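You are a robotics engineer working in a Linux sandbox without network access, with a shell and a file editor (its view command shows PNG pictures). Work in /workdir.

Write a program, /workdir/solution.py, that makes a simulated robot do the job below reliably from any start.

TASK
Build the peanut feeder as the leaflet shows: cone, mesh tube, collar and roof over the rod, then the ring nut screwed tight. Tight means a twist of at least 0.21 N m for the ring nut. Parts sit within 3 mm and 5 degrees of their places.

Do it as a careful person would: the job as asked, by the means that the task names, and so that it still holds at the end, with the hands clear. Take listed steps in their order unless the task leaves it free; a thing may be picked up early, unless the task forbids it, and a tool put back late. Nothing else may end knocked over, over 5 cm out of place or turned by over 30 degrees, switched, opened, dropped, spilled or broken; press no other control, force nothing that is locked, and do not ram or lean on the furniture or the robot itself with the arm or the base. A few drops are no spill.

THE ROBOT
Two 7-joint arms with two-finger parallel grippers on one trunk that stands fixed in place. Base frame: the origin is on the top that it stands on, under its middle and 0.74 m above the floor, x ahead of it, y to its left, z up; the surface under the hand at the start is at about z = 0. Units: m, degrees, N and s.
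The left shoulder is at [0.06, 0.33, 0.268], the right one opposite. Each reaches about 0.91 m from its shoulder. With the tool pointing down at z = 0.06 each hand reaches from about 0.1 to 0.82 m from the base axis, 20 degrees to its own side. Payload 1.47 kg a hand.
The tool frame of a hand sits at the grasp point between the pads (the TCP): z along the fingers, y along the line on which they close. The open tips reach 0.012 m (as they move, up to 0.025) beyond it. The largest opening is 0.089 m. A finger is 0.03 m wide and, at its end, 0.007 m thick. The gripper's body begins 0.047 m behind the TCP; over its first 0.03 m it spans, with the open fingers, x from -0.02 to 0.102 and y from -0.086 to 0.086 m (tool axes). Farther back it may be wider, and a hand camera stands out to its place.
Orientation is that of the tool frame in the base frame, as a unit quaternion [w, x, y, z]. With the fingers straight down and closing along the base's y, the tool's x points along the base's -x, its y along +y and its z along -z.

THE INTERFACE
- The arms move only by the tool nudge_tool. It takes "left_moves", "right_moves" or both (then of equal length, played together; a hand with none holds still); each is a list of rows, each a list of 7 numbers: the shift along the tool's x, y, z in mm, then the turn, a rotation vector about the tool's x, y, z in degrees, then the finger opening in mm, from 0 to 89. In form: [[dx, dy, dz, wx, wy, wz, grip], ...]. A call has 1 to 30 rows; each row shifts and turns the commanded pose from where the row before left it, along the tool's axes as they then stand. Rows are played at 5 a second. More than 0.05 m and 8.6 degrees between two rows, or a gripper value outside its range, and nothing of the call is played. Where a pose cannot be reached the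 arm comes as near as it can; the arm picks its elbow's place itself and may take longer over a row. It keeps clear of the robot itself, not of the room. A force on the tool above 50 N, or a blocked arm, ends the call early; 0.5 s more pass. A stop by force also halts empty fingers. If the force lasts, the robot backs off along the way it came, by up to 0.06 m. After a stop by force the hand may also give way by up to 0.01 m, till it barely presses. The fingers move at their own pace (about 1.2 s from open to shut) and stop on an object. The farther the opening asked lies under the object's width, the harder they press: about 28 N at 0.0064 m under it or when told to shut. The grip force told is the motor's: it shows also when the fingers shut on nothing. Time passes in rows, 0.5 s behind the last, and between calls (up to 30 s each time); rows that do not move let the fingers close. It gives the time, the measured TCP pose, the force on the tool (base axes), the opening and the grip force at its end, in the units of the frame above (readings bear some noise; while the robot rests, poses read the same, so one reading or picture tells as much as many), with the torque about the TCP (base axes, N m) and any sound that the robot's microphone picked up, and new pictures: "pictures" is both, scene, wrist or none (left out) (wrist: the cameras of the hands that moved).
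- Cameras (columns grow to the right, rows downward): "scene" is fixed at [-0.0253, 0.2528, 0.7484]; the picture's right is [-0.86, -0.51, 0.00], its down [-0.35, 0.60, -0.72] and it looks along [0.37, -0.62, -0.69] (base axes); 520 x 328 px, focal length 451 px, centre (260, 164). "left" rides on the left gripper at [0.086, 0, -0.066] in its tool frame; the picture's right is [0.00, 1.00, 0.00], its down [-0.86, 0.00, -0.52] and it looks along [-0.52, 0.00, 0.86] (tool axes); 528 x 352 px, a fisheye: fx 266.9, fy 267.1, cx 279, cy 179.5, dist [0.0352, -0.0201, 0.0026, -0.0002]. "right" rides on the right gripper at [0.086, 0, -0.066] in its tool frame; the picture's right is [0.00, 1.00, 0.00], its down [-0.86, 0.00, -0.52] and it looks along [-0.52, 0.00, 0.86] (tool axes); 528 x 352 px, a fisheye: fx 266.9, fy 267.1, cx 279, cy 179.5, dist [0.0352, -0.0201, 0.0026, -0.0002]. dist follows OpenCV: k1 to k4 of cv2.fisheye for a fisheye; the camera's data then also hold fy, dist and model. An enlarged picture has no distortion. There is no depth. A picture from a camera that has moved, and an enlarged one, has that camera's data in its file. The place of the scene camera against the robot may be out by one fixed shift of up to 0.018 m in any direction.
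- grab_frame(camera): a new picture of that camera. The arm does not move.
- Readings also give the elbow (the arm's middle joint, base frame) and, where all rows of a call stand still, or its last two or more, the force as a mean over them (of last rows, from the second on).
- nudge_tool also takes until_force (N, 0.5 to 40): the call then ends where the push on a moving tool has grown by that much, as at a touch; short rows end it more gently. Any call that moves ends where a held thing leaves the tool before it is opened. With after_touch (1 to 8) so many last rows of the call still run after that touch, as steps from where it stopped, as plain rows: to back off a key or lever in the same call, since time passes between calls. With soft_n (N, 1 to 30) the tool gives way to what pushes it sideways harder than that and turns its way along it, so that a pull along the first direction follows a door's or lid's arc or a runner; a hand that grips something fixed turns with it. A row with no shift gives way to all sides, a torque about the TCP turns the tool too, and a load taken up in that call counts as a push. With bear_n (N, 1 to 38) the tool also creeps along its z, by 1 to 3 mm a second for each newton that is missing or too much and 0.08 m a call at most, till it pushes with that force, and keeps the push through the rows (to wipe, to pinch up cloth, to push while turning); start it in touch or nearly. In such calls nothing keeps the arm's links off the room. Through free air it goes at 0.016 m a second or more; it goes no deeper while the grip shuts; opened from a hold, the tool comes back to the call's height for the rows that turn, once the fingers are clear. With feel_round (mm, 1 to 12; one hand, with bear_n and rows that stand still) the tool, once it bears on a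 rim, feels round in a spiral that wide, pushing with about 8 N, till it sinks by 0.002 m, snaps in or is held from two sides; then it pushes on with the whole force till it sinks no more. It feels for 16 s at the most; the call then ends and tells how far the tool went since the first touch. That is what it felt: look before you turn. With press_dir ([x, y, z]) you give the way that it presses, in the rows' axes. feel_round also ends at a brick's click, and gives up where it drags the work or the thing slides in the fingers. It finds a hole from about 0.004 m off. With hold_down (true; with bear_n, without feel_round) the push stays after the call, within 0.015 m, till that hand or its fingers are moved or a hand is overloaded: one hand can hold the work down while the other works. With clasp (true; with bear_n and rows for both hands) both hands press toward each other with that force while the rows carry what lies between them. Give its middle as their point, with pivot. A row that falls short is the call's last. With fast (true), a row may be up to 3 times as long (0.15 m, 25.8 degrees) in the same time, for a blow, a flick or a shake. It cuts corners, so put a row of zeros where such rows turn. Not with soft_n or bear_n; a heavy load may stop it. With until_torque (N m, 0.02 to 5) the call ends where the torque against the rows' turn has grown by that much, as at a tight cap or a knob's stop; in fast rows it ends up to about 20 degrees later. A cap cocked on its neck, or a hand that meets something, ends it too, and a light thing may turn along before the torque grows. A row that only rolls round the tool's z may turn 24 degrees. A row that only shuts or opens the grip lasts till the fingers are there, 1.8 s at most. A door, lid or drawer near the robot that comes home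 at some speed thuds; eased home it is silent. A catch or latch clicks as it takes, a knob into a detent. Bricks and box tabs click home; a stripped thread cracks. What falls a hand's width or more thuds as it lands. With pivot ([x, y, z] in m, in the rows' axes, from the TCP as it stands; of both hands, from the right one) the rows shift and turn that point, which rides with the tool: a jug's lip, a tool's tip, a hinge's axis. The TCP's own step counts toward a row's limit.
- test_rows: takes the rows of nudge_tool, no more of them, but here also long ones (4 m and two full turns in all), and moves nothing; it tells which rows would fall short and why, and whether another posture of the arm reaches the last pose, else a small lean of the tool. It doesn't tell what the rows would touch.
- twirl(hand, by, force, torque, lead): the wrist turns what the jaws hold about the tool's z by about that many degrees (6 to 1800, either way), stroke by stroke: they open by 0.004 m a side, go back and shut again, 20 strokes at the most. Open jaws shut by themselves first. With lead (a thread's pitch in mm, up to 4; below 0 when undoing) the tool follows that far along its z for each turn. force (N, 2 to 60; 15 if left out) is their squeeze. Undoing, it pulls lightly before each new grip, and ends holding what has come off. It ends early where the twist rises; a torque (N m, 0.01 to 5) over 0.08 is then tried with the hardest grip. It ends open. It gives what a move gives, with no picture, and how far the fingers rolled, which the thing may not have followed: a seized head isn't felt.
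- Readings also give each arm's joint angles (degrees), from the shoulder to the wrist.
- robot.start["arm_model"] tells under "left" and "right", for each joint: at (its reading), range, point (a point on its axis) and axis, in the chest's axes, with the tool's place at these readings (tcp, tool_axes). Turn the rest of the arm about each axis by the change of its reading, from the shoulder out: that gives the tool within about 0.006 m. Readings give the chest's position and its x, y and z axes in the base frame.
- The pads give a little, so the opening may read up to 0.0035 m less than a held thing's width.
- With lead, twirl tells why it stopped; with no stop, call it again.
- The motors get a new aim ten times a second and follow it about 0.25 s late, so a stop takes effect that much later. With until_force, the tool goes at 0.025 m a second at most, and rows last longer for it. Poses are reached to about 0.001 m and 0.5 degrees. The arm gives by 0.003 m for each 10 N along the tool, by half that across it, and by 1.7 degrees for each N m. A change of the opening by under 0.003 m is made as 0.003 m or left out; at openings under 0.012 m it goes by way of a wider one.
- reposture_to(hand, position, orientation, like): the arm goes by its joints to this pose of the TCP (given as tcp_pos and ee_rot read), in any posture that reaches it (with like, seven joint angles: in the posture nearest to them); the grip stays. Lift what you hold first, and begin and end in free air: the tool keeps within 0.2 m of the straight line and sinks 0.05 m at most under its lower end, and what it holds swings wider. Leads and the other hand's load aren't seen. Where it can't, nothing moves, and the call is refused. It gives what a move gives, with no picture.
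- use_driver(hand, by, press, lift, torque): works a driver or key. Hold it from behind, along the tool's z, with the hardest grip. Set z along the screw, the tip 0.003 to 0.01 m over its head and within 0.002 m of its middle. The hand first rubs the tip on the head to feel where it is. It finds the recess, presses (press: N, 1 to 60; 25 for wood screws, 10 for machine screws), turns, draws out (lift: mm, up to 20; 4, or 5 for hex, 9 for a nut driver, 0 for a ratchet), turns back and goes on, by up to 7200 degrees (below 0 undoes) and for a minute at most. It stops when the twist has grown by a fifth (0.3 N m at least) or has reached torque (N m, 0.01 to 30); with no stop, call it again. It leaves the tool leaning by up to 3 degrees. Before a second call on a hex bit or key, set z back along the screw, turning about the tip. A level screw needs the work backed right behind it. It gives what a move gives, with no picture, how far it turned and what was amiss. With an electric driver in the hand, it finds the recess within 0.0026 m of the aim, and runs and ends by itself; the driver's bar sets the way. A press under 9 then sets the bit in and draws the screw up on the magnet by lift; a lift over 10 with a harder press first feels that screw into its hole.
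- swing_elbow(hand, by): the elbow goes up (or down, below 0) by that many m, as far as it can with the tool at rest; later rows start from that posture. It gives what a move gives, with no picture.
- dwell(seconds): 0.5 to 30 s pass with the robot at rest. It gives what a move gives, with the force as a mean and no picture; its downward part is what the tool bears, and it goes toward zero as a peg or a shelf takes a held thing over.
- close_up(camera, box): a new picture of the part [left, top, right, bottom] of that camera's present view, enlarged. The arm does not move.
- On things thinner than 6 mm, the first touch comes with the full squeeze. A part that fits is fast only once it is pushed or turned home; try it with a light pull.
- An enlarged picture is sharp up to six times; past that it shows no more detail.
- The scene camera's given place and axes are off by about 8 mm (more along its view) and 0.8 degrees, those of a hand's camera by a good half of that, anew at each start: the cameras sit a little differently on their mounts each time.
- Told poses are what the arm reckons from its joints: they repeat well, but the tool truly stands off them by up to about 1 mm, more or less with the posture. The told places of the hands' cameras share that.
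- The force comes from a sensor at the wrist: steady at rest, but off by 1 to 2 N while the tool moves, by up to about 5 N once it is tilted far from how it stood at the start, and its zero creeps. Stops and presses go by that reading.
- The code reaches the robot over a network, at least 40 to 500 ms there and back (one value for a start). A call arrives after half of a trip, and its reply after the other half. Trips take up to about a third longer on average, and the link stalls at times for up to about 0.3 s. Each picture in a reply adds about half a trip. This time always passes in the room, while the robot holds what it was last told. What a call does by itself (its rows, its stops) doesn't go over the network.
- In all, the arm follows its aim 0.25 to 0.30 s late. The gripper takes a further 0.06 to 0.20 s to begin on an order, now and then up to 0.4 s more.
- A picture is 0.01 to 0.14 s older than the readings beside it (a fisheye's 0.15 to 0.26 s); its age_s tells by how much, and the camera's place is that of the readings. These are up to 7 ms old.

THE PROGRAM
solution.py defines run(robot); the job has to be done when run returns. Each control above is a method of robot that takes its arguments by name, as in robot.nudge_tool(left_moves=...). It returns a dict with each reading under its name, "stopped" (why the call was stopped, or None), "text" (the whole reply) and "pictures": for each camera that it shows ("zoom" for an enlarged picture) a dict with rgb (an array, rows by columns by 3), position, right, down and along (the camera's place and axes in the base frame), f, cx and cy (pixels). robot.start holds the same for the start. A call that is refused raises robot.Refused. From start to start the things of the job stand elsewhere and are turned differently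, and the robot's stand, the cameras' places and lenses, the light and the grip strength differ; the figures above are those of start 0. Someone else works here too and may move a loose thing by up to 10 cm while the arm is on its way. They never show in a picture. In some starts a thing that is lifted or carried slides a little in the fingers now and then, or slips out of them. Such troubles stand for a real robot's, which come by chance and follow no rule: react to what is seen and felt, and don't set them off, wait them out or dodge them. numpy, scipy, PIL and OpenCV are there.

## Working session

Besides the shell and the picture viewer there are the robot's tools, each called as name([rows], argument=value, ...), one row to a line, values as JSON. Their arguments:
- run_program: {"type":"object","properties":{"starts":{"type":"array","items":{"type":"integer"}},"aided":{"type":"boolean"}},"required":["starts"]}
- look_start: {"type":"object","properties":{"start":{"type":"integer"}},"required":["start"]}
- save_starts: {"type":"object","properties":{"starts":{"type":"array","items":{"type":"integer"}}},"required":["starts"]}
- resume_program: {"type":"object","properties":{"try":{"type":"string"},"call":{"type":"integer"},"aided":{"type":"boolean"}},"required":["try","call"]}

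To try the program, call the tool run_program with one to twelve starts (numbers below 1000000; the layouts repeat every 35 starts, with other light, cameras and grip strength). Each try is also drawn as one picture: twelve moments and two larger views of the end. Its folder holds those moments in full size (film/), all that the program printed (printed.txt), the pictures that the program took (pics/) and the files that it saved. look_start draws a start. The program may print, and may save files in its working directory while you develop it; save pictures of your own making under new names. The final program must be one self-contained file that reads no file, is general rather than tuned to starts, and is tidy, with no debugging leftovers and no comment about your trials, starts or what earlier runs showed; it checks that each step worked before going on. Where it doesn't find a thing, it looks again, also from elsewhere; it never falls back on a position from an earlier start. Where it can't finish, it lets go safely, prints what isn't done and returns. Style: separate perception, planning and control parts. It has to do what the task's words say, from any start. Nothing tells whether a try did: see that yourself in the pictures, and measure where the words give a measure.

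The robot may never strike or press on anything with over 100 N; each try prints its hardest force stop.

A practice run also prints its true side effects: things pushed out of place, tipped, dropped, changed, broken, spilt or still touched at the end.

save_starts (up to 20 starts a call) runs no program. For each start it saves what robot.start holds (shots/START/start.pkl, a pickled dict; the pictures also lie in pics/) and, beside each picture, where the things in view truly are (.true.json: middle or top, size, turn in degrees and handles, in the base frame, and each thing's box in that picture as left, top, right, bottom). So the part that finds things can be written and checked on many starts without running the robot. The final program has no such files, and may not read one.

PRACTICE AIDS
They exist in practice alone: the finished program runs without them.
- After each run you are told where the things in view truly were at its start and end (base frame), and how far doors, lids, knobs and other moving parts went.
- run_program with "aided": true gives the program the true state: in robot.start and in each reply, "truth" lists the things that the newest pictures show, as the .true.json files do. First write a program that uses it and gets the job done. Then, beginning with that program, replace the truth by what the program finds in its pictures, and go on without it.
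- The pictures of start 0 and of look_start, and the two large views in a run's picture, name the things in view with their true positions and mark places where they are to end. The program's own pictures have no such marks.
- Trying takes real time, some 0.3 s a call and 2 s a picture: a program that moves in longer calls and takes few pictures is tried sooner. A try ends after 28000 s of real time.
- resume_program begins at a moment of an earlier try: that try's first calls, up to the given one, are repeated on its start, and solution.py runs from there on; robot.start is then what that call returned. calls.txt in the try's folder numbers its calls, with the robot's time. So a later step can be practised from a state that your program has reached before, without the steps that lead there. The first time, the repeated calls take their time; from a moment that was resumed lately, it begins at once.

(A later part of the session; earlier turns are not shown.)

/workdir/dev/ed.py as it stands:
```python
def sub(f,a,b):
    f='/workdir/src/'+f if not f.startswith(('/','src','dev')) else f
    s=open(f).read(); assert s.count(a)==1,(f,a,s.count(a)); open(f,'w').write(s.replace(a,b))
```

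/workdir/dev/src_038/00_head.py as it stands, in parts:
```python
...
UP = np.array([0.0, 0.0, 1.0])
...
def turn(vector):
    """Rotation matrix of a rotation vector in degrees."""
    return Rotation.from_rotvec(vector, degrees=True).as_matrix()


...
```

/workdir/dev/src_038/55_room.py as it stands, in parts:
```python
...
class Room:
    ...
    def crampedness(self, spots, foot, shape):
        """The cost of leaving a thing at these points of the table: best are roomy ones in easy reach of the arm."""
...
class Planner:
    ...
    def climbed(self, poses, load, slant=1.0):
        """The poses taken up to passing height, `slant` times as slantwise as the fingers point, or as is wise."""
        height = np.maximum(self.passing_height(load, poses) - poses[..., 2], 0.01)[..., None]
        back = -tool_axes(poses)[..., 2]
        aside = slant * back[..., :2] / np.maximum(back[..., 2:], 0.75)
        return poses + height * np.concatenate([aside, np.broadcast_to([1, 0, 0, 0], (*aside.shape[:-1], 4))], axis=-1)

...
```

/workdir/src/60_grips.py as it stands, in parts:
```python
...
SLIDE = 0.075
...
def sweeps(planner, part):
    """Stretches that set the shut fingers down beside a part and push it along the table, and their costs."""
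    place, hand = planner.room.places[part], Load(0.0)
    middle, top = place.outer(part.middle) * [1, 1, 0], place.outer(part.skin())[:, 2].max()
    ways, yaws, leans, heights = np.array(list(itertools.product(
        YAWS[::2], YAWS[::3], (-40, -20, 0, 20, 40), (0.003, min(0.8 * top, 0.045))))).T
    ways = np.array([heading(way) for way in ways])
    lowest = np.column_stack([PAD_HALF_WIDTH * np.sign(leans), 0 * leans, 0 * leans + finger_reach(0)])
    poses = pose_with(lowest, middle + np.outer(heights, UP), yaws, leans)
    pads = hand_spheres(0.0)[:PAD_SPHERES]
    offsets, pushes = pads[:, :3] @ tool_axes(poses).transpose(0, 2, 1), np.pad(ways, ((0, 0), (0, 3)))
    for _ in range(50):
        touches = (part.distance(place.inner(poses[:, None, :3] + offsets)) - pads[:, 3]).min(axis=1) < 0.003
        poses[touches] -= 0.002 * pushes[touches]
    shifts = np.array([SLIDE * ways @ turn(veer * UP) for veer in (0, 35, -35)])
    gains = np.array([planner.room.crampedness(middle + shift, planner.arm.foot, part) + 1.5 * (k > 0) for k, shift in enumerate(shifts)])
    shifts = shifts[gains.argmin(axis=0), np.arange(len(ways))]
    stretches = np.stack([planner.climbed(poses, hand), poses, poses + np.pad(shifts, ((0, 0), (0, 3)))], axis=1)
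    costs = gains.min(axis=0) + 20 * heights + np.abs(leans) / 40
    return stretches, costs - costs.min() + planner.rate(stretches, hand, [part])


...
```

```bash
cd /workdir && cat > /tmp/e4.py <<'E'
from ed import sub
sub('src/60_grips.py','''    shifts = np.array([SLIDE * ways @ turn(veer * UP) for veer in (0, 35, -35)])
    gains = np.array([planner.room.crampedness(middle + shift, planner.arm.foot, part) + 1.5 * (k > 0) for k, shift in enumerate(shifts)])
    shifts = shifts[gains.argmin(axis=0), np.arange(len(ways))]
    stretches = np.stack([planner.climbed(poses, hand), poses, poses + np.pad(shifts, ((0, 0), (0, 3)))], axis=1)
    costs = gains.min(axis=0) + 20 * heights + np.abs(leans) / 40
''','''    veers = np.array([0, 35, -35])
    shifts = np.array([SLIDE * pushes[:, :3] @ turn(veer * UP) for veer in veers])
    cramped = np.array([planner.room.crampedness(middle + shift, planner.arm.foot, part) for shift in shifts])
    cramped += 1.5 * (veers != 0)[:, None]
    ends = poses + np.pad(shifts[cramped.argmin(axis=0), np.arange(len(poses))], ((0, 0), (0, 3)))
    stretches = np.stack([planner.climbed(poses, hand), poses, ends], axis=1)
    costs = cramped.min(axis=0) + 20 * heights + np.abs(leans) / 40
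''')
E
cat dev/ed.py; PYTHONPATH=dev python3 /tmp/e4.py && bash dev/build.sh && cp -r src dev/src_045 && awk 'length>130' src/*.py | wc -l
```

```text
def sub(f,a,b):
    f='/workdir/src/'+f if not f.startswith(('/','src','dev')) else f
    s=open(f).read(); assert s.count(a)==1,(f,a,s.count(a)); open(f,'w').write(s.replace(a,b))
5
```

run_program(starts=[105,107,110,113,117,119,122,124,127,132,134,139], aided=false)

```text
start 105: the program ran to its end; ended at 663 s after 326 calls; force stops 0; side effects: none; picture: runs/045_start105/film.png
truly, at the start (base frame, m): feeder dish middle [0.183, -0.13, 0.079], turned 11.0 degrees; feeder cone middle [0.331, -0.283, 0.017], turned 124.0 degrees; mesh tube middle [0.38, -0.13, 0.055], turned 133.0 degrees; tube collar middle [0.25, -0.485, 0.012], turned 93.0 degrees; feeder roof middle [0.381, -0.498, 0.018], turned -177.0 degrees; ring nut middle [0.372, -0.394, 0.007], turned 63.0 degrees; peanut feeder leaflet middle [0.628, -0.221, 0.133], turned -95.0 degrees
truly, at the end (base frame, m): feeder dish middle [0.184, -0.129, 0.079], turned -86.0 degrees; feeder cone middle [0.184, -0.129, 0.021], turned -105.0 degrees; mesh tube middle [0.184, -0.128, 0.059], turned -24.0 degrees; tube collar middle [0.184, -0.128, 0.118], turned -4.0 degrees; feeder roof middle [0.184, -0.128, 0.132], turned -23.0 degrees; ring nut middle [0.184, -0.129, 0.17], turned 147.0 degrees; bending pin middle [0.315, 0.458, 0.028], turned -90.0 degrees; brass roller middle [0.385, 0.486, 0.028], turned -90.0 degrees; bending pin middle [0.315, 0.508, 0.028], turned -90.0 degrees; brass roller middle [0.45, 0.486, 0.028], turned -90.0 degrees; bending jig leaflet middle [0.639, 0.35, 0.133], turned -90.0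 degrees; wire guide middle [0.36, 0.605, 0.025], turned -90.0 degrees; stop block middle [0.3, 0.605, 0.025], turned -90.0 degrees; bow former middle [0.435, 0.61, 0.028], turned -90.0 degrees
Trying again to put on the roof: the roof slipped out of the fingers.
The feeder is built; the nut was tightened with 0.41 N m.

start 107: the program ran to its end; ended at 593 s after 320 calls; force stops 0; side effects: none; picture: runs/045_start107/film.png
truly, at the start (base frame, m): feeder dish middle [0.409, -0.332, 0.079], turned 97.0 degrees; feeder cone middle [0.297, -0.199, 0.017], turned -137.0 degrees; mesh tube middle [0.206, -0.047, 0.055], turned 81.0 degrees; tube collar middle [0.217, -0.297, 0.012], turned 4.0 degrees; feeder roof middle [0.439, -0.589, 0.018], turned -175.0 degrees; ring nut middle [0.253, -0.564, 0.007], turned -139.0 degrees; peanut feeder leaflet middle [0.635, -0.379, 0.133], turned -90.0 degrees
truly, at the end (base frame, m): feeder dish middle [0.413, -0.33, 0.079], turned -43.0 degrees; feeder cone middle [0.413, -0.33, 0.021], turned -21.0 degrees; mesh tube middle [0.413, -0.33, 0.059], turned -151.0 degrees; tube collar middle [0.413, -0.33, 0.118], turned 72.0 degrees; feeder roof middle [0.414, -0.33, 0.132], turned -154.0 degrees; ring nut middle [0.413, -0.33, 0.17], turned -31.0 degrees; bending pin middle [0.315, 0.408, 0.028], turned -90.0 degrees; brass roller middle [0.385, 0.436, 0.028], turned -90.0 degrees; bending pin middle [0.315, 0.458, 0.028], turned -90.0 degrees; peanut feeder leaflet middle [0.635, -0.379, 0.133], turned -90.0 degrees; brass roller middle [0.45, 0.436, 0.028], turned -90.0 degrees; bending jig leaflet middle [0.639, 0.3, 0.133], turned -90.0 degrees; wire guide middle [0.36,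 0.555, 0.025], turned -90.0 degrees; stop block middle [0.3, 0.555, 0.025], turned -90.0 degrees; bow former middle [0.435, 0.56, 0.028], turned -90.0 degrees
The feeder is built; the nut was tightened with 0.38 N m.

start 110: the program ran to its end; ended at 755 s after 370 calls; force stops 0; side effects: none; picture: runs/045_start110/film.png
truly, at the start (base frame, m): feeder dish middle [0.4, -0.401, 0.079], turned 31.0 degrees; feeder cone middle [0.25, -0.169, 0.017], turned 20.0 degrees; mesh tube middle [0.417, -0.234, 0.055], turned -126.0 degrees; tube collar middle [0.423, -0.606, 0.012], turned -113.0 degrees; feeder roof middle [0.196, -0.392, 0.018], turned 31.0 degrees; ring nut middle [0.286, -0.668, 0.007], turned -117.0 degrees; bending jig leaflet middle [0.639, 0.25, 0.133], turned -90.0 degrees; peanut feeder leaflet middle [0.64, -0.291, 0.133], turned -89.0 degrees
truly, at the end (base frame, m): feeder dish middle [0.402, -0.4, 0.079], turned -100.0 degrees; feeder cone middle [0.402, -0.4, 0.021], turned 173.0 degrees; mesh tube middle [0.402, -0.4, 0.059], turned -107.0 degrees; tube collar middle [0.403, -0.4, 0.118], turned 130.0 degrees; feeder roof middle [0.402, -0.4, 0.132], turned -176.0 degrees; ring nut middle [0.402, -0.4, 0.17], turned 146.0 degrees; bending pin middle [0.315, 0.358, 0.028], turned -90.0 degrees; brass roller middle [0.385, 0.386, 0.028], turned -90.0 degrees; bending pin middle [0.315, 0.408, 0.028], turned -90.0 degrees; brass roller middle [0.45, 0.386, 0.028], turned -90.0 degrees; wire guide middle [0.36, 0.505, 0.025], turned -90.0 degrees; stop block middle [0.3, 0.505, 0.025], turned -90.0 degrees; bow former middle [0.435, 0.51, 0.028], turned -90.0 degrees; peanut feeder leaflet middle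 [0.64, -0.291, 0.133], turned -89.0 degrees; bending jig leaflet middle [0.639, 0.25, 0.133], turned -90.0 degrees
Trying again to put on the cone: the cone slipped out of the fingers.
Trying again to put on the roof: the roof is not where it was.
Trying again to put on the roof: the roof slipped out of the fingers.
Trying again to put on the ring nut: the ring nut slipped out of the fingers.
The feeder is built; the nut was tightened with 0.43 N m.

start 113: the program ran to its end; ended at 552 s after 333 calls; force stops 0; side effects: none; picture: runs/045_start113/film.png
truly, at the start (base frame, m): feeder dish middle [0.382, -0.354, 0.079], turned -53.0 degrees; feeder cone middle [0.133, -0.081, 0.017], turned 33.0 degrees; mesh tube middle [0.34, -0.163, 0.055], turned -151.0 degrees; tube collar middle [0.193, -0.516, 0.012], turned 90.0 degrees; feeder roof middle [0.353, -0.584, 0.018], turned 163.0 degrees; ring nut middle [0.454, -0.707, 0.007], turned 50.0 degrees; peanut feeder leaflet middle [0.609, -0.32, 0.133], turned -88.0 degrees; bending jig leaflet middle [0.639, 0.25, 0.133], turned -90.0 degrees
truly, at the end (base frame, m): feeder dish middle [0.383, -0.356, 0.079], turned -131.0 degrees; feeder cone middle [0.383, -0.356, 0.021], turned -165.0 degrees; mesh tube middle [0.383, -0.355, 0.059], turned 56.0 degrees; feeder roof middle [0.384, -0.356, 0.132], turned -62.0 degrees; ring nut middle [0.383, -0.356, 0.17], turned -111.0 degrees; bending pin middle [0.315, 0.358, 0.028], turned -90.0 degrees; brass roller middle [0.385, 0.386, 0.028], turned -90.0 degrees; bending pin middle [0.315, 0.408, 0.028], turned -90.0 degrees; brass roller middle [0.45, 0.386, 0.028], turned -90.0 degrees; wire guide middle [0.36, 0.505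, 0.025], turned -90.0 degrees; stop block middle [0.3, 0.505, 0.025], turned -90.0 degrees; peanut feeder leaflet middle [0.609, -0.32, 0.133], turned -88.0 degrees; bow former middle [0.435, 0.51, 0.028], turned -90.0 degrees; bending jig leaflet middle [0.639, 0.25, 0.133], turned -90.0 degrees
Trying again to put on the roof: the roof is not where it was.
The feeder is built; the nut was tightened with 0.41 N m.

start 117: the program ran to its end; ended at 708 s after 356 calls; force stops 0; side effects: none; picture: runs/045_start117/film.png
truly, at the start (base frame, m): feeder dish middle [0.295, -0.16, 0.079], turned -155.0 degrees; feeder cone middle [0.534, 0.125, 0.017], turned 123.0 degrees; mesh tube middle [0.222, -0.002, 0.055], turned -141.0 degrees; tube collar middle [0.241, -0.404, 0.012], turned -36.0 degrees; feeder roof middle [0.373, -0.375, 0.018], turned 85.0 degrees; ring nut middle [0.223, -0.316, 0.007], turned -114.0 degrees; peanut feeder leaflet middle [0.564, -0.159, 0.133], turned -87.0 degrees
truly, at the end (base frame, m): feeder dish middle [0.296, -0.16, 0.079], turned 148.0 degrees; feeder cone middle [0.296, -0.161, 0.021], turned -55.0 degrees; mesh tube middle [0.297, -0.16, 0.059], turned 173.0 degrees; tube collar middle [0.297, -0.16, 0.118], turned -94.0 degrees; feeder roof middle [0.297, -0.16, 0.132], turned -78.0 degrees; ring nut middle [0.296, -0.16, 0.17], turned -91.0 degrees; peanut feeder leaflet middle [0.564, -0.159, 0.133], turned -87.0 degrees; bending pin middle [0.315, 0.558, 0.028], turned -90.0 degrees; bending jig leaflet middle [0.639, 0.45, 0.133], turned -90.0 degrees; brass roller middle [0.385, 0.586, 0.028], turned -90.0 degrees; brass roller middle [0.45, 0.586, 0.028], turned -90.0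 degrees; bending pin middle [0.315, 0.608, 0.028], turned -90.0 degrees
Trying again to put on the mesh tube: the mesh tube is not where it was.
The feeder is built; the nut was tightened with 0.41 N m.

start 119: the program ran to its end; ended at 850 s after 394 calls; force stops 0; side effects: none; picture: runs/045_start119/film.png
truly, at the start (base frame, m): feeder dish middle [0.423, -0.56, 0.079], turned 43.0 degrees; feeder cone middle [0.339, -0.069, 0.017], turned -52.0 degrees; mesh tube middle [0.213, -0.197, 0.055], turned -116.0 degrees; tube collar middle [0.326, -0.234, 0.012], turned -90.0 degrees; feeder roof middle [0.208, -0.325, 0.018], turned -13.0 degrees; ring nut middle [0.415, -0.287, 0.007], turned 43.0 degrees; peanut feeder leaflet middle [0.617, -0.224, 0.133], turned -89.0 degrees
truly, at the end (base frame, m): feeder dish middle [0.427, -0.559, 0.079], turned -37.0 degrees; feeder cone middle [0.427, -0.559, 0.021], turned 17.0 degrees; mesh tube middle [0.426, -0.559, 0.059], turned -27.0 degrees; tube collar middle [0.427, -0.559, 0.118], turned -13.0 degrees; feeder roof middle [0.426, -0.559, 0.132], turned -17.0 degrees; ring nut middle [0.427, -0.559, 0.17], turned -115.0 degrees; brass roller middle [0.385, 0.486, 0.028], turned -90.0 degrees; brass roller middle [0.45, 0.486, 0.028], turned -90.0 degrees; bending jig leaflet middle [0.639, 0.35, 0.133], turned -90.0 degrees
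Trying again to put on the mesh tube: the mesh tube slipped out of the fingers.
Trying again to put on the roof: the roof slipped out of the fingers.
The feeder is built; the nut was tightened with 0.39 N m.

start 122: the program ran to its end; ended at 579 s after 330 calls; force stops 0; side effects: none; picture: runs/045_start122/film.png
truly, at the start (base frame, m): feeder dish middle [0.22, -0.362, 0.079], turned 58.0 degrees; feeder cone middle [0.159, -0.213, 0.017], turned -1.0 degrees; mesh tube middle [0.42, -0.259, 0.055], turned -89.0 degrees; tube collar middle [0.322, -0.192, 0.012], turned 161.0 degrees; feeder roof middle [0.44, -0.547, 0.018], turned -51.0 degrees; ring nut middle [0.419, -0.331, 0.007], turned -176.0 degrees; peanut feeder leaflet middle [0.585, -0.214, 0.133], turned -89.0 degrees
truly, at the end (base frame, m): feeder dish middle [0.223, -0.361, 0.079], turned 85.0 degrees; feeder cone middle [0.223, -0.361, 0.021], turned 12.0 degrees; mesh tube middle [0.223, -0.361, 0.059], turned 28.0 degrees; tube collar middle [0.224, -0.361, 0.118], turned -172.0 degrees; feeder roof middle [0.224, -0.361, 0.132], turned -159.0 degrees; ring nut middle [0.223, -0.361, 0.17], turned -46.0 degrees; bending pin middle [0.315, 0.458, 0.028], turned -90.0 degrees; brass roller middle [0.385, 0.486, 0.028], turned -90.0 degrees; bending pin middle [0.315, 0.508, 0.028], turned -90.0 degrees; brass roller middle [0.45, 0.486, 0.028], turned -90.0 degrees; bending jig leaflet middle [0.639, 0.35, 0.133], turned -90.0 degrees; wire guide middle [0.36, 0.605, 0.025], turned -90.0 degrees; stop block middle [0.3, 0.605, 0.025], turned -90.0 degrees; bow former middle [0.435, 0.61, 0.028], turned -90.0 degrees
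The feeder is built; the nut was tightened with 0.40 N m.

start 124: the program ran to its end; ended at 625 s after 353 calls; force stops 0; side effects: none; picture: runs/045_start124/film.png
truly, at the start (base frame, m): feeder dish middle [0.432, -0.309, 0.079], turned 1.0 degrees; feeder cone middle [0.382, -0.177, 0.017], turned 85.0 degrees; mesh tube middle [0.258, -0.226, 0.055], turned 5.0 degrees; tube collar middle [0.144, -0.419, 0.012], turned 163.0 degrees; feeder roof middle [0.334, -0.483, 0.018], turned 177.0 degrees; ring nut middle [0.177, -0.269, 0.007], turned -163.0 degrees; peanut feeder leaflet middle [0.632, -0.302, 0.133], turned -86.0 degrees; bending jig leaflet middle [0.639, 0.35, 0.133], turned -90.0 degrees
truly, at the end (base frame, m): feeder dish middle [0.433, -0.309, 0.079], turned -113.0 degrees; feeder cone middle [0.434, -0.31, 0.021], turned 87.0 degrees; mesh tube middle [0.433, -0.309, 0.059], turned 145.0 degrees; feeder roof middle [0.433, -0.309, 0.132], turned 89.0 degrees; ring nut middle [0.433, -0.309, 0.17], turned -118.0 degrees; bending pin middle [0.315, 0.458, 0.028], turned -90.0 degrees; brass roller middle [0.385, 0.486, 0.028], turned -90.0 degrees; peanut feeder leaflet middle [0.632, -0.302, 0.133], turned -86.0 degrees; bending pin middle [0.315, 0.508, 0.028], turned -90.0 degrees; brass roller middle [0.45, 0.486, 0.028], turned -90.0 degrees; bending jig leaflet middle [0.639, 0.35, 0.133], turned -90.0 degrees; wire guide middle [0.36, 0.605, 0.025], turned -90.0 degrees; stop block middle [0.3, 0.605, 0.025], turned -90.0 degrees; bow former middle [0.435, 0.61, 0.028], turned -90.0 degrees
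Trying again to put on the ring nut: the ring nut slipped out of the fingers.
The feeder is built; the nut was tightened with 0.35 N m.

start 127: the program ran to its end; ended at 1342 s after 673 calls; force stops 0; side effects: none; picture: runs/045_start127/film.png
truly, at the start (base frame, m): feeder dish middle [0.188, -0.229, 0.079], turned 88.0 degrees; feeder cone middle [0.146, 0.026, 0.017], turned 166.0 degrees; mesh tube middle [0.23, -0.018, 0.055], turned 65.0 degrees; tube collar middle [0.42, -0.115, 0.012], turned 1.0 degrees; feeder roof middle [0.386, -0.282, 0.018], turned 1.0 degrees; ring nut middle [0.165, -0.382, 0.007], turned -149.0 degrees; peanut feeder leaflet middle [0.599, -0.05, 0.133], turned -90.0 degrees
truly, at the end (base frame, m): feeder dish middle [0.198, -0.219, 0.079], turned -22.0 degrees; feeder cone middle [0.198, -0.22, 0.021], turned -171.0 degrees; mesh tube middle [0.198, -0.219, 0.059], turned -30.0 degrees; tube collar middle [0.198, -0.219, 0.118], turned 176.0 degrees; feeder roof middle [0.198, -0.219, 0.132], turned 26.0 degrees; ring nut middle [0.198, -0.219, 0.17], turned -175.0 degrees; bending jig leaflet middle [0.589, 0.5, 0.133], turned -90.0 degrees; peanut feeder leaflet middle [0.599, -0.05, 0.133], turned -90.0 degrees
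Trying again to tighten the nut: the hand did not get through (stopped in row 2 (right hand): the arm was blocked (forearm on something outside); the commanded pose is now the measured one).
Trying again to tighten the nut: the hand did not get through (stopped in row 10 (right hand): the arm was blocked (forearm on something outside); the commanded pose is now the measured one).
Trying again to tighten the nut: the hand did not get through (stopped in row 1 (right hand): the arm was blocked (forearm on something outside); the commanded pose is now the measured one).
The feeder is built; the nut was tightened with 0.43 N m.

start 132: the program ran to its end; ended at 914 s after 428 calls; force stops 0; side effects: none; picture: runs/045_start132/film.png
truly, at the start (base frame, m): feeder dish middle [0.277, -0.544, 0.079], turned 16.0 degrees; feeder cone middle [0.054, -0.421, 0.017], turned -17.0 degrees; mesh tube middle [0.286, -0.285, 0.055], turned -43.0 degrees; tube collar middle [0.214, -0.4, 0.012], turned -167.0 degrees; feeder roof middle [0.057, -0.547, 0.018], turned 103.0 degrees; ring nut middle [0.398, -0.75, 0.007], turned -11.0 degrees; bending jig leaflet middle [0.539, 0.15, 0.133], turned -90.0 degrees; peanut feeder leaflet middle [0.507, -0.395, 0.133], turned -84.0 degrees; brass roller middle [0.35, 0.286, 0.028], turned -90.0 degrees; brass roller middle [0.285, 0.286, 0.028], turned -90.0 degrees; bending pin middle [0.215, 0.258, 0.028], turned -90.0 degrees
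truly, at the end (base frame, m): feeder dish middle [0.279, -0.546, 0.079], turned 20.0 degrees; mesh tube middle [0.279, -0.546, 0.059], turned -99.0 degrees; tube collar middle [0.279, -0.546, 0.118], turned 60.0 degrees; feeder roof middle [0.279, -0.546, 0.132], turned 32.0 degrees; ring nut middle [0.279, -0.546, 0.17], turned -118.0 degrees; brass roller middle [0.35, 0.286, 0.028], turned -90.0 degrees; brass roller middle [0.285, 0.286, 0.028], turned -90.0 degrees; bow former middle [0.335, 0.41, 0.028], turned -90.0 degrees; wire guide middle [0.26, 0.405, 0.025], turned -90.0 degrees; bending pin middle [0.215, 0.258, 0.028], turned -90.0 degrees; stop block middle [0.2, 0.405, 0.025], turned -90.0 degrees; bending jig leaflet middle [0.539, 0.15, 0.133], turned -90.0 degrees; peanut feeder leaflet middle [0.507, -0.395, 0.133], turned -84.0 degrees
Trying again to put on the collar: the collar slipped out of the fingers.
Trying again to put on the ring nut: the ring nut slipped out of the fingers.
Trying again to put on the ring nut: the fingers missed the ring nut.
Trying again to put on the ring nut: the ring nut does not show in the hand as it should.
Trying again to put on the ring nut: the ring nut does not show in the hand as it should.
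The feeder is built; the nut was tightened with 0.46 N m.

start 134: the program ran to its end; ended at 671 s after 350 calls; force stops 0; side effects: none; picture: runs/045_start134/film.png
truly, at the start (base frame, m): feeder dish middle [0.433, -0.102, 0.079], turned -100.0 degrees; feeder cone middle [0.214, 0.003, 0.017], turned -72.0 degrees; mesh tube middle [0.473, 0.037, 0.055], turned 86.0 degrees; tube collar middle [0.218, -0.108, 0.012], turned -107.0 degrees; feeder roof middle [0.335, -0.314, 0.018], turned 81.0 degrees; ring nut middle [0.205, -0.309, 0.007], turned -150.0 degrees; peanut feeder leaflet middle [0.638, -0.144, 0.133], turned -91.0 degrees; bending jig leaflet middle [0.639, 0.45, 0.133], turned -90.0 degrees
truly, at the end (base frame, m): feeder dish middle [0.434, -0.103, 0.079], turned -129.0 degrees; feeder cone middle [0.434, -0.103, 0.021], turned 161.0 degrees; mesh tube middle [0.433, -0.103, 0.059], turned 161.0 degrees; tube collar middle [0.433, -0.102, 0.118], turned -2.0 degrees; feeder roof middle [0.433, -0.102, 0.132], turned -114.0 degrees; ring nut middle [0.434, -0.103, 0.17], turned -64.0 degrees; peanut feeder leaflet middle [0.638, -0.144, 0.133], turned -91.0 degrees; bending pin middle [0.315, 0.558, 0.028], turned -90.0 degrees; bending jig leaflet middle [0.639, 0.45, 0.133], turned -90.0 degrees; brass roller middle [0.385, 0.586, 0.028], turned -90.0 degrees; brass roller middle [0.45, 0.586, 0.028], turned -90.0 degrees
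Trying again to put on the cone: the cone is not where it was.
The feeder is built; the nut was tightened with 0.38 N m.

start 139: the program ran to its end; ended at 556 s after 345 calls; force stops 0; side effects: none; picture: runs/045_start139/film.png
truly, at the start (base frame, m): feeder dish middle [0.243, -0.356, 0.079], turned 160.0 degrees; feeder cone middle [0.269, -0.147, 0.017], turned 93.0 degrees; mesh tube middle [0.093, -0.161, 0.055], turned 109.0 degrees; tube collar middle [0.367, -0.515, 0.012], turned 102.0 degrees; feeder roof middle [0.243, -0.553, 0.018], turned -19.0 degrees; ring nut middle [0.433, -0.598, 0.007], turned 119.0 degrees; peanut feeder leaflet middle [0.568, -0.221, 0.133], turned -94.0 degrees
truly, at the end (base frame, m): feeder dish middle [0.245, -0.354, 0.079], turned -157.0 degrees; feeder cone middle [0.244, -0.354, 0.021], turned 167.0 degrees; mesh tube middle [0.245, -0.355, 0.059], turned 60.0 degrees; tube collar middle [0.245, -0.354, 0.118], turned 54.0 degrees; feeder roof middle [0.244, -0.354, 0.132], turned -40.0 degrees; ring nut middle [0.245, -0.354, 0.17], turned 159.0 degrees; bending jig leaflet middle [0.589, 0.35, 0.133], turned -90.0 degrees; bending pin middle [0.265, 0.458, 0.028], turned -90.0 degrees; brass roller middle [0.335, 0.486, 0.028], turned -90.0 degrees; brass roller middle [0.4, 0.486, 0.028], turned -90.0 degrees; bending pin middle [0.265, 0.508, 0.028], turned -90.0 degrees; wire guide middle [0.31, 0.605, 0.025], turned -90.0 degrees; bow former middle [0.385, 0.61, 0.028], turned -90.0 degrees; stop block middle [0.25, 0.605, 0.025], turned -90.0 degrees; peanut feeder leaflet middle [0.568, -0.221, 0.133], turned -94.0 degrees
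Trying again to put on the mesh tube: the mesh tube is not where it was.
The feeder is built; the nut was tightened with 0.41 N m.
```

```bash
cd /workdir; grep -n "blocked\|PRINT\|room \|NOWAY" runs/045_start127/dbg.txt | cut -c1-260; grep -l "blocked" runs/0*/dbg.txt runs/0*/printed.txt 2>/dev/null
```

```text
27:[23] room -0.503 0.7 [([0.5, -0.05], 4), ([0.47, 0.495], 4)]
54:[36] room -0.498 0.695 [([0.495, -0.045], 0), ([0.48, 0.495], 4)]
398:[315]    nudge roll<run_down<screw_on 4  t 630.7 p [199.2, -226.6, 191.4] F [0.6, -0.1, 0.4] Tz 0.0 w 39.9 stopped in row 4 (right hand): the arm was blocked (forearm on something outside); the commanded pose is now the measured one 
399:[316]    nudge go<take_ring<run_down 2 {'until_force': 8} t 632.9 p [199.2, -225.4, 192.2] F [0.5, 0.0, 0.7] Tz 0.0 w 39.9 stopped in row 2 (right hand): the arm was blocked (forearm on something outside); the commanded pose is now the measured one 
400:[316] PRINT Trying again to tighten the nut: the hand did not get through (stopped in row 2 (right hand): the arm was blocked (forearm on something outside); the commanded pose is now the measured one).
478:[385]    nudge roll<run_down<screw_on 4  t 793.2 p [198.1, -224.5, 189.1] F [1.0, -0.1, 0.2] Tz -0.01 w 39.9 stopped in row 4 (right hand): the arm was blocked (forearm on something outside); the commanded pose is now the measured one 
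615:[509]    nudge roll<run_down<screw_on 4  t 1063.0 p [197.2, -224.5, 189.0] F [0.6, -0.9, 0.8] Tz 0.0 w 39.9 stopped in row 4 (right hand): the arm was blocked (forearm on something outside); the commanded pose is now the measured one 
645:[535]    nudge go<take_ring<tighten 13 {'until_force': 8} t 1112.0 p [196.7, -223.9, 191.4] F [0.5, -0.7, 0.6] Tz 0.0 w 39.5 stopped in row 10 (right hand): the arm was blocked (forearm on something outside); the commanded pose is now the measured one 
646:[535] PRINT Trying again to tighten the nut: the hand did not get through (stopped in row 10 (right hand): the arm was blocked (forearm on something outside); the commanded pose is now the measured one).
682:[567]    nudge roll<run_down<screw_on 4  t 1171.2 p [198.2, -224.5, 189.0] F [0.9, -0.7, 0.8] Tz 0.0 w 39.5 stopped in row 4 (right hand): the arm was blocked (forearm on something outside); the commanded pose is now the measured one 
700:[583]    nudge go<meet_ring<run_down 13  t 1206.5 p [196.2, -223.7, 251.9] F [0.8, -0.5, 0.9] Tz -0.01 w 39.5 stopped in row 1 (right hand): the arm was blocked (forearm on something outside); the commanded pose is now the measured one 
701:[583] PRINT Trying again to tighten the nut: the hand did not get through (stopped in row 1 (right hand): the arm was blocked (forearm on something outside); the commanded pose is now the measured one).
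796:[672] PRINT The feeder is built; the nut was tightened with 0.43 N m.
runs/030_start29/dbg.txt
runs/031_start29/dbg.txt
runs/034_start22/dbg.txt
runs/045_start127/dbg.txt
runs/004_start0/printed.txt
runs/034_start22/printed.txt
runs/045_start127/printed.txt
```

View /workdir/runs/045_start127/film.png

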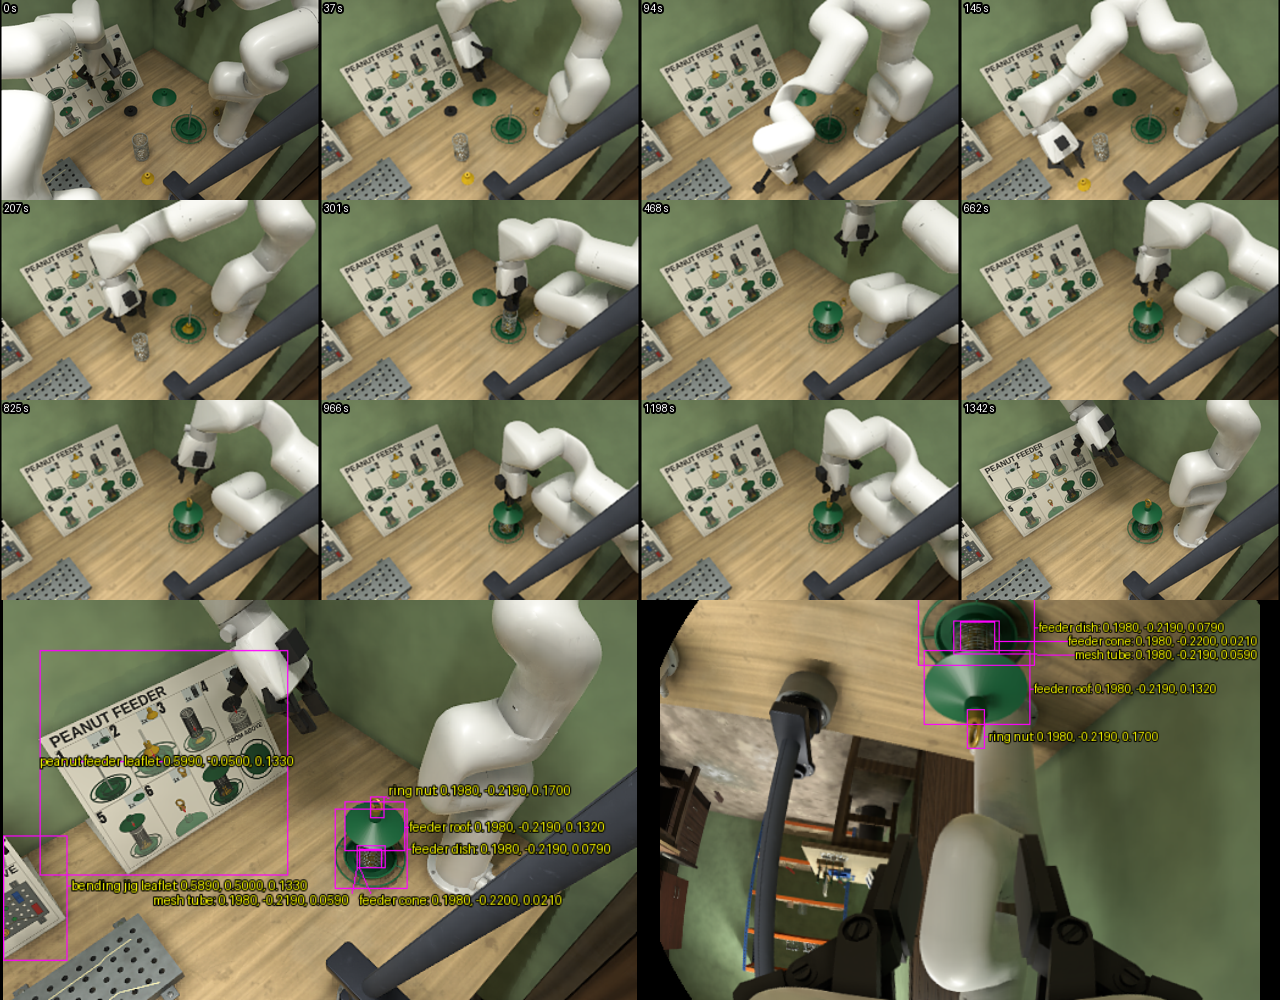

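```bash
cd /workdir && sed -n 330,402p runs/045_start127/dbg.txt | cut -c1-200; cat dev/nw.py | head -40
```

```text
[253] fit <lambda> ring nut [313.0, -385.5, 8.9] match 0.43 
[253] route to [302.0, -347.0, 195.0, 122.0, 8.0, 0.0] cost 4.4 min 4.1 total 7.8  cpu 102
[254]    nudge travel<hover_over<pick 30  t 532.4 p [458.7, -358.8, 209.9] F [0.8, 0.0, 0.4] Tz -0.01 w 42.7  
[255]    nudge travel<hover_over<pick 9  t 535.1 p [301.5, -346.1, 194.5] F [0.9, -0.5, 0.5] Tz 0.0 w 42.7  
[256] arrived; joint miss 1 [ -10.  -53.   11.  164.    2.   64. -125.]
[258]    nudge go<pick<fetch 4 {'until_force': 10} t 541.2 p [310.1, -361.1, 77.2] F [0.6, -0.5, 0.3] Tz 0.0 w 42.7  
[259] fit <lambda> ring nut [321.7, -379.2, 12.2] match 0.87 
[260]    nudge go<pick<fetch 1  t 542.7 p [310.1, -361.9, 56.2] F [0.6, -0.2, 0.4] Tz -0.01 w 42.7  
[261]    nudge go<reach_in<pick 6 {'until_force': 8} t 544.6 p [311.4, -363.7, 30.8] F [0.1, -0.3, 0.3] Tz 0.0 w 42.7  
[262]    nudge reach_in<pick<fetch 10 {'until_force': 3} t 546.9 p [312.5, -364.1, 25.7] F [0.7, -0.5, 0.5] Tz 0.0 w 42.7 stopped in row 8 (right hand): the force on the tool changed by as much as was
[263]    nudge reach_in<pick<fetch 1  t 547.8 p [311.1, -365.1, 26.4] F [0.4, -0.4, 0.2] Tz 0.0 w 42.7  
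[264]    nudge set_fingers<pick<fetch 1  t 549.1 p [311.5, -365.1, 26.8] F [0.8, -0.3, 1.1] Tz 0.0 w 30.1  
[265]    nudge rise<travel<view 11  t 552.2 p [311.2, -364.1, 220.8] F [0.5, -0.3, -0.3] Tz -0.01 w 30.1  
[265] route to [162.0, -78.0, 374.0, 102.0, 25.0, 0.0] cost 3.1 min 3.1 total 4.6  cpu 102
[266]    nudge travel<view<view_feeder 18  t 556.9 p [161.7, -77.7, 373.0] F [0.4, -0.5, 0.1] Tz -0.02 w 30.1  
[266] arrived; joint miss 1 [-10. -53.  52. 112.  16. 113. -70.]
[268] fit <lambda> dish [196.7, -221.6, 0.0] match 0.86 
[268] route to [210.0, -208.0, 260.0, 225.0, -96.0, 0.0] cost 0.0 min 0.0 total 2.2  cpu 103
[269]    nudge travel<thread<put_on 30  t 564.8 p [273.6, -157.8, 259.1] F [0.6, -0.2, 0.1] Tz -0.01 w 30.1  
[270]    nudge travel<thread<put_on 11  t 567.8 p [209.4, -208.3, 258.6] F [0.1, -1.0, -0.5] Tz -0.11 w 30.1  
[271] arrived; joint miss 6 [   5.   30.   40.  116.   -3.  138. -163.]
[272]    nudge go<thread<put_on 2  t 569.1 p [210.0, -207.9, 201.0] F [0.3, -1.1, -0.6] Tz -0.15 w 30.1  
[273] fit measure_over_rod ring nut [196.6, -220.9, 187.8] match 0.79 
[273] fit measure_over_rod dish [196.6, -221.8, 0.1] match 0.88 
[275]    nudge go<lower_to_seat<thread 1  t 571.6 p [209.7, -208.4, 177.3] F [0.2, -1.3, -0.3] Tz -0.15 w 30.1  
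[276]    nudge lower_to_seat<thread<put_on 1  t 572.5 p [209.9, -208.5, 177.4] F [0.1, -1.0, -0.6] Tz -0.11 w 30.1  
[277]    nudge lower<lower_to_seat<thread 1 {'until_force': 4} t 573.5 p [209.8, -208.3, 176.0] F [0.2, -1.2, -0.6] Tz -0.15 w 30.1  
[278]    nudge lower<lower_to_seat<thread 18 {'until_force': 4} t 576.7 p [209.7, -208.4, 167.8] F [-0.5, -0.4, 0.1] Tz -0.11 w 30.1 stopped in row 13 (right hand): the force on the tool changed by as
[279]    nudge set_fingers<release<thread 1  t 578.2 p [210.3, -209.0, 167.9] F [0.0, -1.0, 0.0] Tz -0.1 w 45.5  
[280]    nudge rise<travel<view 6  t 580.2 p [210.7, -209.1, 281.9] F [0.3, -1.1, -0.3] Tz -0.15 w 45.5  
[280] route to [264.0, -161.0, 415.0, -135.0, -15.0, 0.0] cost 3.0 min 3.0 total 7.0 JOINTS [[3, 27, 42, 115, -1, 141, -161], [-25, -9, 62, 125, 11, 92, 61], [8, -28, 22, 108, 6, 112, 164]] cpu 106
[281]    repos go_by_joints<travel<view 0  t 583.1 p [205.7, -202.9, 273.4] F [0.0, -0.8, 0.0] Tz -0.08 w 45.5  
[282]    repos go_by_joints<travel<view 0  t 584.4 p [203.8, -195.4, 263.9] F [0.2, -0.7, -0.1] Tz -0.1 w 45.5  
[283]    repos go_by_joints<travel<view 0  t 585.8 p [204.4, -186.5, 254.7] F [0.3, -0.7, 0.1] Tz -0.11 w 45.5  
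[284]    repos go_by_joints<travel<view 0  t 587.1 p [207.8, -176.8, 246.8] F [0.4, -0.6, 0.2] Tz -0.1 w 45.5  
[285]    repos go_by_joints<travel<view 0  t 588.5 p [213.6, -166.2, 238.1] F [0.4, -0.2, -0.1] Tz -0.04 w 45.5  
[286]    repos go_by_joints<travel<view 0  t 589.9 p [222.3, -155.5, 229.8] F [0.3, -0.2, 0.2] Tz -0.04 w 45.5  
[287]    repos go_by_joints<travel<view 0  t 591.2 p [233.4, -146.6, 222.8] F [0.6, -0.1, 0.2] Tz -0.05 w 45.5  
[288]    repos go_by_joints<travel<view 0  t 592.6 p [246.5, -136.5, 215.9] F [0.5, -0.1, 0.1] Tz -0.03 w 45.5  
[289]    repos go_by_joints<travel<view 0  t 593.9 p [262.5, -128.3, 209.7] F [0.7, 0.0, 0.3] Tz -0.04 w 45.5  
[290]    repos go_by_joints<travel<view 0  t 595.3 p [279.7, -121.3, 204.8] F [0.6, 0.1, 0.2] Tz -0.01 w 45.5  
[291]    repos go_by_joints<travel<view 0  t 596.6 p [287.7, -125.2, 242.0] F [0.5, 0.0, 0.1] Tz -0.02 w 45.5  
[292]    repos go_by_joints<travel<view 0  t 597.9 p [290.2, -129.9, 281.6] F [0.6, 0.0, -0.1] Tz -0.03 w 45.5  
[293]    repos go_by_joints<travel<view 0  t 599.3 p [287.1, -135.9, 326.2] F [0.5, 0.1, 0.2] Tz -0.03 w 45.5  
[294]    repos go_by_joints<travel<view 0  t 600.6 p [277.8, -146.3, 371.0] F [0.6, -0.9, -0.3] Tz -0.06 w 45.5  
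[295]    repos go_by_joints<travel<view 0  t 601.9 p [263.3, -161.5, 415.2] F [0.3, 0.1, 0.5] Tz -0.01 w 45.5  
[295] arrived; joint miss 1 [  7. -28.  23. 108.   6. 112. 163.]
[296] fit measure_on_feeder dish [196.6, -220.7, -0.1] match 0.94 
[297] fit measure_on_feeder ring nut [195.9, -221.5, 154.4] match 0.88 
[297] route to [264.0, -160.0, 415.0, -135.0, -15.0, 0.0] cost 3.0 min 2.9 total 3.5  cpu 107
[298]    nudge travel<view<view_feeder 4  t 605.3 p [263.6, -159.7, 415.3] F [0.7, 0.1, 0.4] Tz -0.01 w 45.5  
[298] arrived; joint miss 0 [  7. -28.  23. 108.   6. 112. 163.]
[299] fit measure_on_feeder dish [196.3, -221.3, 0.2] match 0.94 
[300] fit measure_on_feeder ring nut [195.9, -221.8, 153.0] match 0.86 
[300] route to [197.0, -221.0, 253.0, -15.0, 0.0, 0.0] cost 2.5 min 2.5 total 6.6 JOINTS [[7, -28, 23, 108, 6, 112, 163], [-2, -7, 56, 107, -2, 70, 101], [-5, -75, 24, 156, 24, 96, 20]] cpu 109
[301]    repos go_by_joints<travel<meet_ring 0  t 609.4 p [313.7, -95.6, 380.2] F [0.5, 0.5, 0.3] Tz -0.02 w 45.5  
[302]    repos go_by_joints<travel<meet_ring 0  t 610.7 p [342.5, -21.0, 346.9] F [0.6, -0.1, 0.2] Tz -0.01 w 45.5  
[303]    repos go_by_joints<travel<meet_ring 0  t 612.1 p [347.0, 62.6, 324.4] F [0.6, 0.0, 0.6] Tz 0.0 w 45.5  
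[304]    repos go_by_joints<travel<meet_ring 0  t 613.4 p [327.8, -38.9, 309.3] F [-0.2, -0.7, 0.5] Tz 0.02 w 45.5  
[305]    repos go_by_joints<travel<meet_ring 0  t 614.9 p [291.2, -128.1, 300.0] F [0.4, -0.1, 0.4] Tz -0.01 w 45.5  
[306]    repos go_by_joints<travel<meet_ring 0  t 616.2 p [243.0, -190.8, 282.8] F [0.6, 0.0, 0.3] Tz -0.02 w 45.5  
[307]    repos go_by_joints<travel<meet_ring 0  t 617.5 p [197.0, -221.7, 252.4] F [0.4, -0.2, 1.3] Tz 0.0 w 45.5  
[308] arrived; joint miss 1 [ -6. -75.  25. 156.  24.  97.  19.]
[309]    nudge go<meet_ring<run_down 4  t 619.3 p [196.1, -221.5, 231.3] F [0.4, -0.2, 0.7] Tz 0.0 w 39.5  
[310]    nudge go<take_ring<run_down 4 {'until_force': 8} t 621.6 p [195.4, -222.2, 192.3] F [0.4, -0.1, 0.5] Tz 0.0 w 39.5  
[311]    nudge set_fingers<take_ring<run_down 1  t 623.3 p [195.5, -222.0, 192.3] F [1.4, 1.1, 0.5] Tz -0.01 w 5.6  
[312]    nudge roll<run_down<screw_on 6 {'bear_n': 5, 'until_torque': 0.08} t 626.0 p [195.8, -222.0, 192.0] F [0.3, -1.4, 6.2] Tz 0.04 w 5.6  
[313]    nudge set_fingers<run_down<screw_on 1  t 628.0 p [195.8, -222.1, 192.0] F [0.6, -0.2, 0.7] Tz 0.0 w 39.9  
[315]    nudge roll<run_down<screw_on 4  t 630.7 p [199.2, -226.6, 191.4] F [0.6, -0.1, 0.4] Tz 0.0 w 39.9 stopped in row 4 (right hand): the arm was blocked (forearm on something outside); the comman
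[316]    nudge go<take_ring<run_down 2 {'until_force': 8} t 632.9 p [199.2, -225.4, 192.2] F [0.5, 0.0, 0.7] Tz 0.0 w 39.9 stopped in row 2 (right hand): the arm was blocked (forearm on something outs
[316] PRINT Trying again to tighten the nut: the hand did not get through (stopped in row 2 (right hand): the arm was blocked (forearm on something outside); the commanded pose is now the measured one
[317]    nudge rise<travel<view 2  t 634.1 p [198.9, -225.5, 228.3] F [0.9, 0.3, 0.8] Tz 0.0 w 39.9  
[317] route to [314.0, -170.0, 295.0, 22.0, 35.0, 0.0] cost 2.5 min 2.5 total 5.3  cpu 110
import sys; from bench import *
np.set_printoptions(precision=3,suppress=True,linewidth=170)
def state(g,k=0):
    run=runs(g)[-1]; d=pickle.load(open(run+'/noway.pkl','rb'))[k]; st=pickle.load(open(run+'/log.pkl','rb'))[0][2]; F=lambda f:S.Frame(*f)
    room=S.Room(*d['walls'],[S.Leaflet(F(f),w) for f,w in d['leaflets']],d['bare'],{SH[n]:F(f) for n,f in d['places'].items()},[(SH[n],h) for n,h in d['stack']])
    o,n,f=d['load']; return S.Planner(S.ArmModel(st,'right'),room),d,S.Load(o,n and SH[n],f and F(f)),[SH[n] for n in d['touching']]
def why(pl,q,way,load,touch=()):
    rec={}; f=pl.slacks
    def g(q,load,touching=(),floor=0):
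        r=f(q,load,touching,floor)
        for k,v in r.items(): rec[k]=min(rec.get(k,1),v.min())
        return r
    pl.slacks=g; q2,l=pl.play(q,way[None],load,touch); del pl.slacks
    return q2[0],{'least':round(1000*l[0]),**{k:round(1000*v) for k,v in rec.items() if v<.005}}
if __name__=='__main__':
    pl,d,load,touch=state(sys.argv[1]); q,start=d['q'],d['start']
    print({k:round(1000*v[0]) for k,v in pl.slacks(q[None],load).items()})
    for i in np.argsort(d['costs'])[:3]:
        st=d['stretches'][i]; print('cost %.1f'%d['costs'][i],st[0],st[-1])
        for w in list(pl.ways(start,st[0],load))[::7]:
            q2,r=why(pl,q,w,load); print('   ',r,np.degrees(q2).round(),why(pl,q2,S.yawed(st,w[-1,3]-st[0,3]),load,touch)[1])
```

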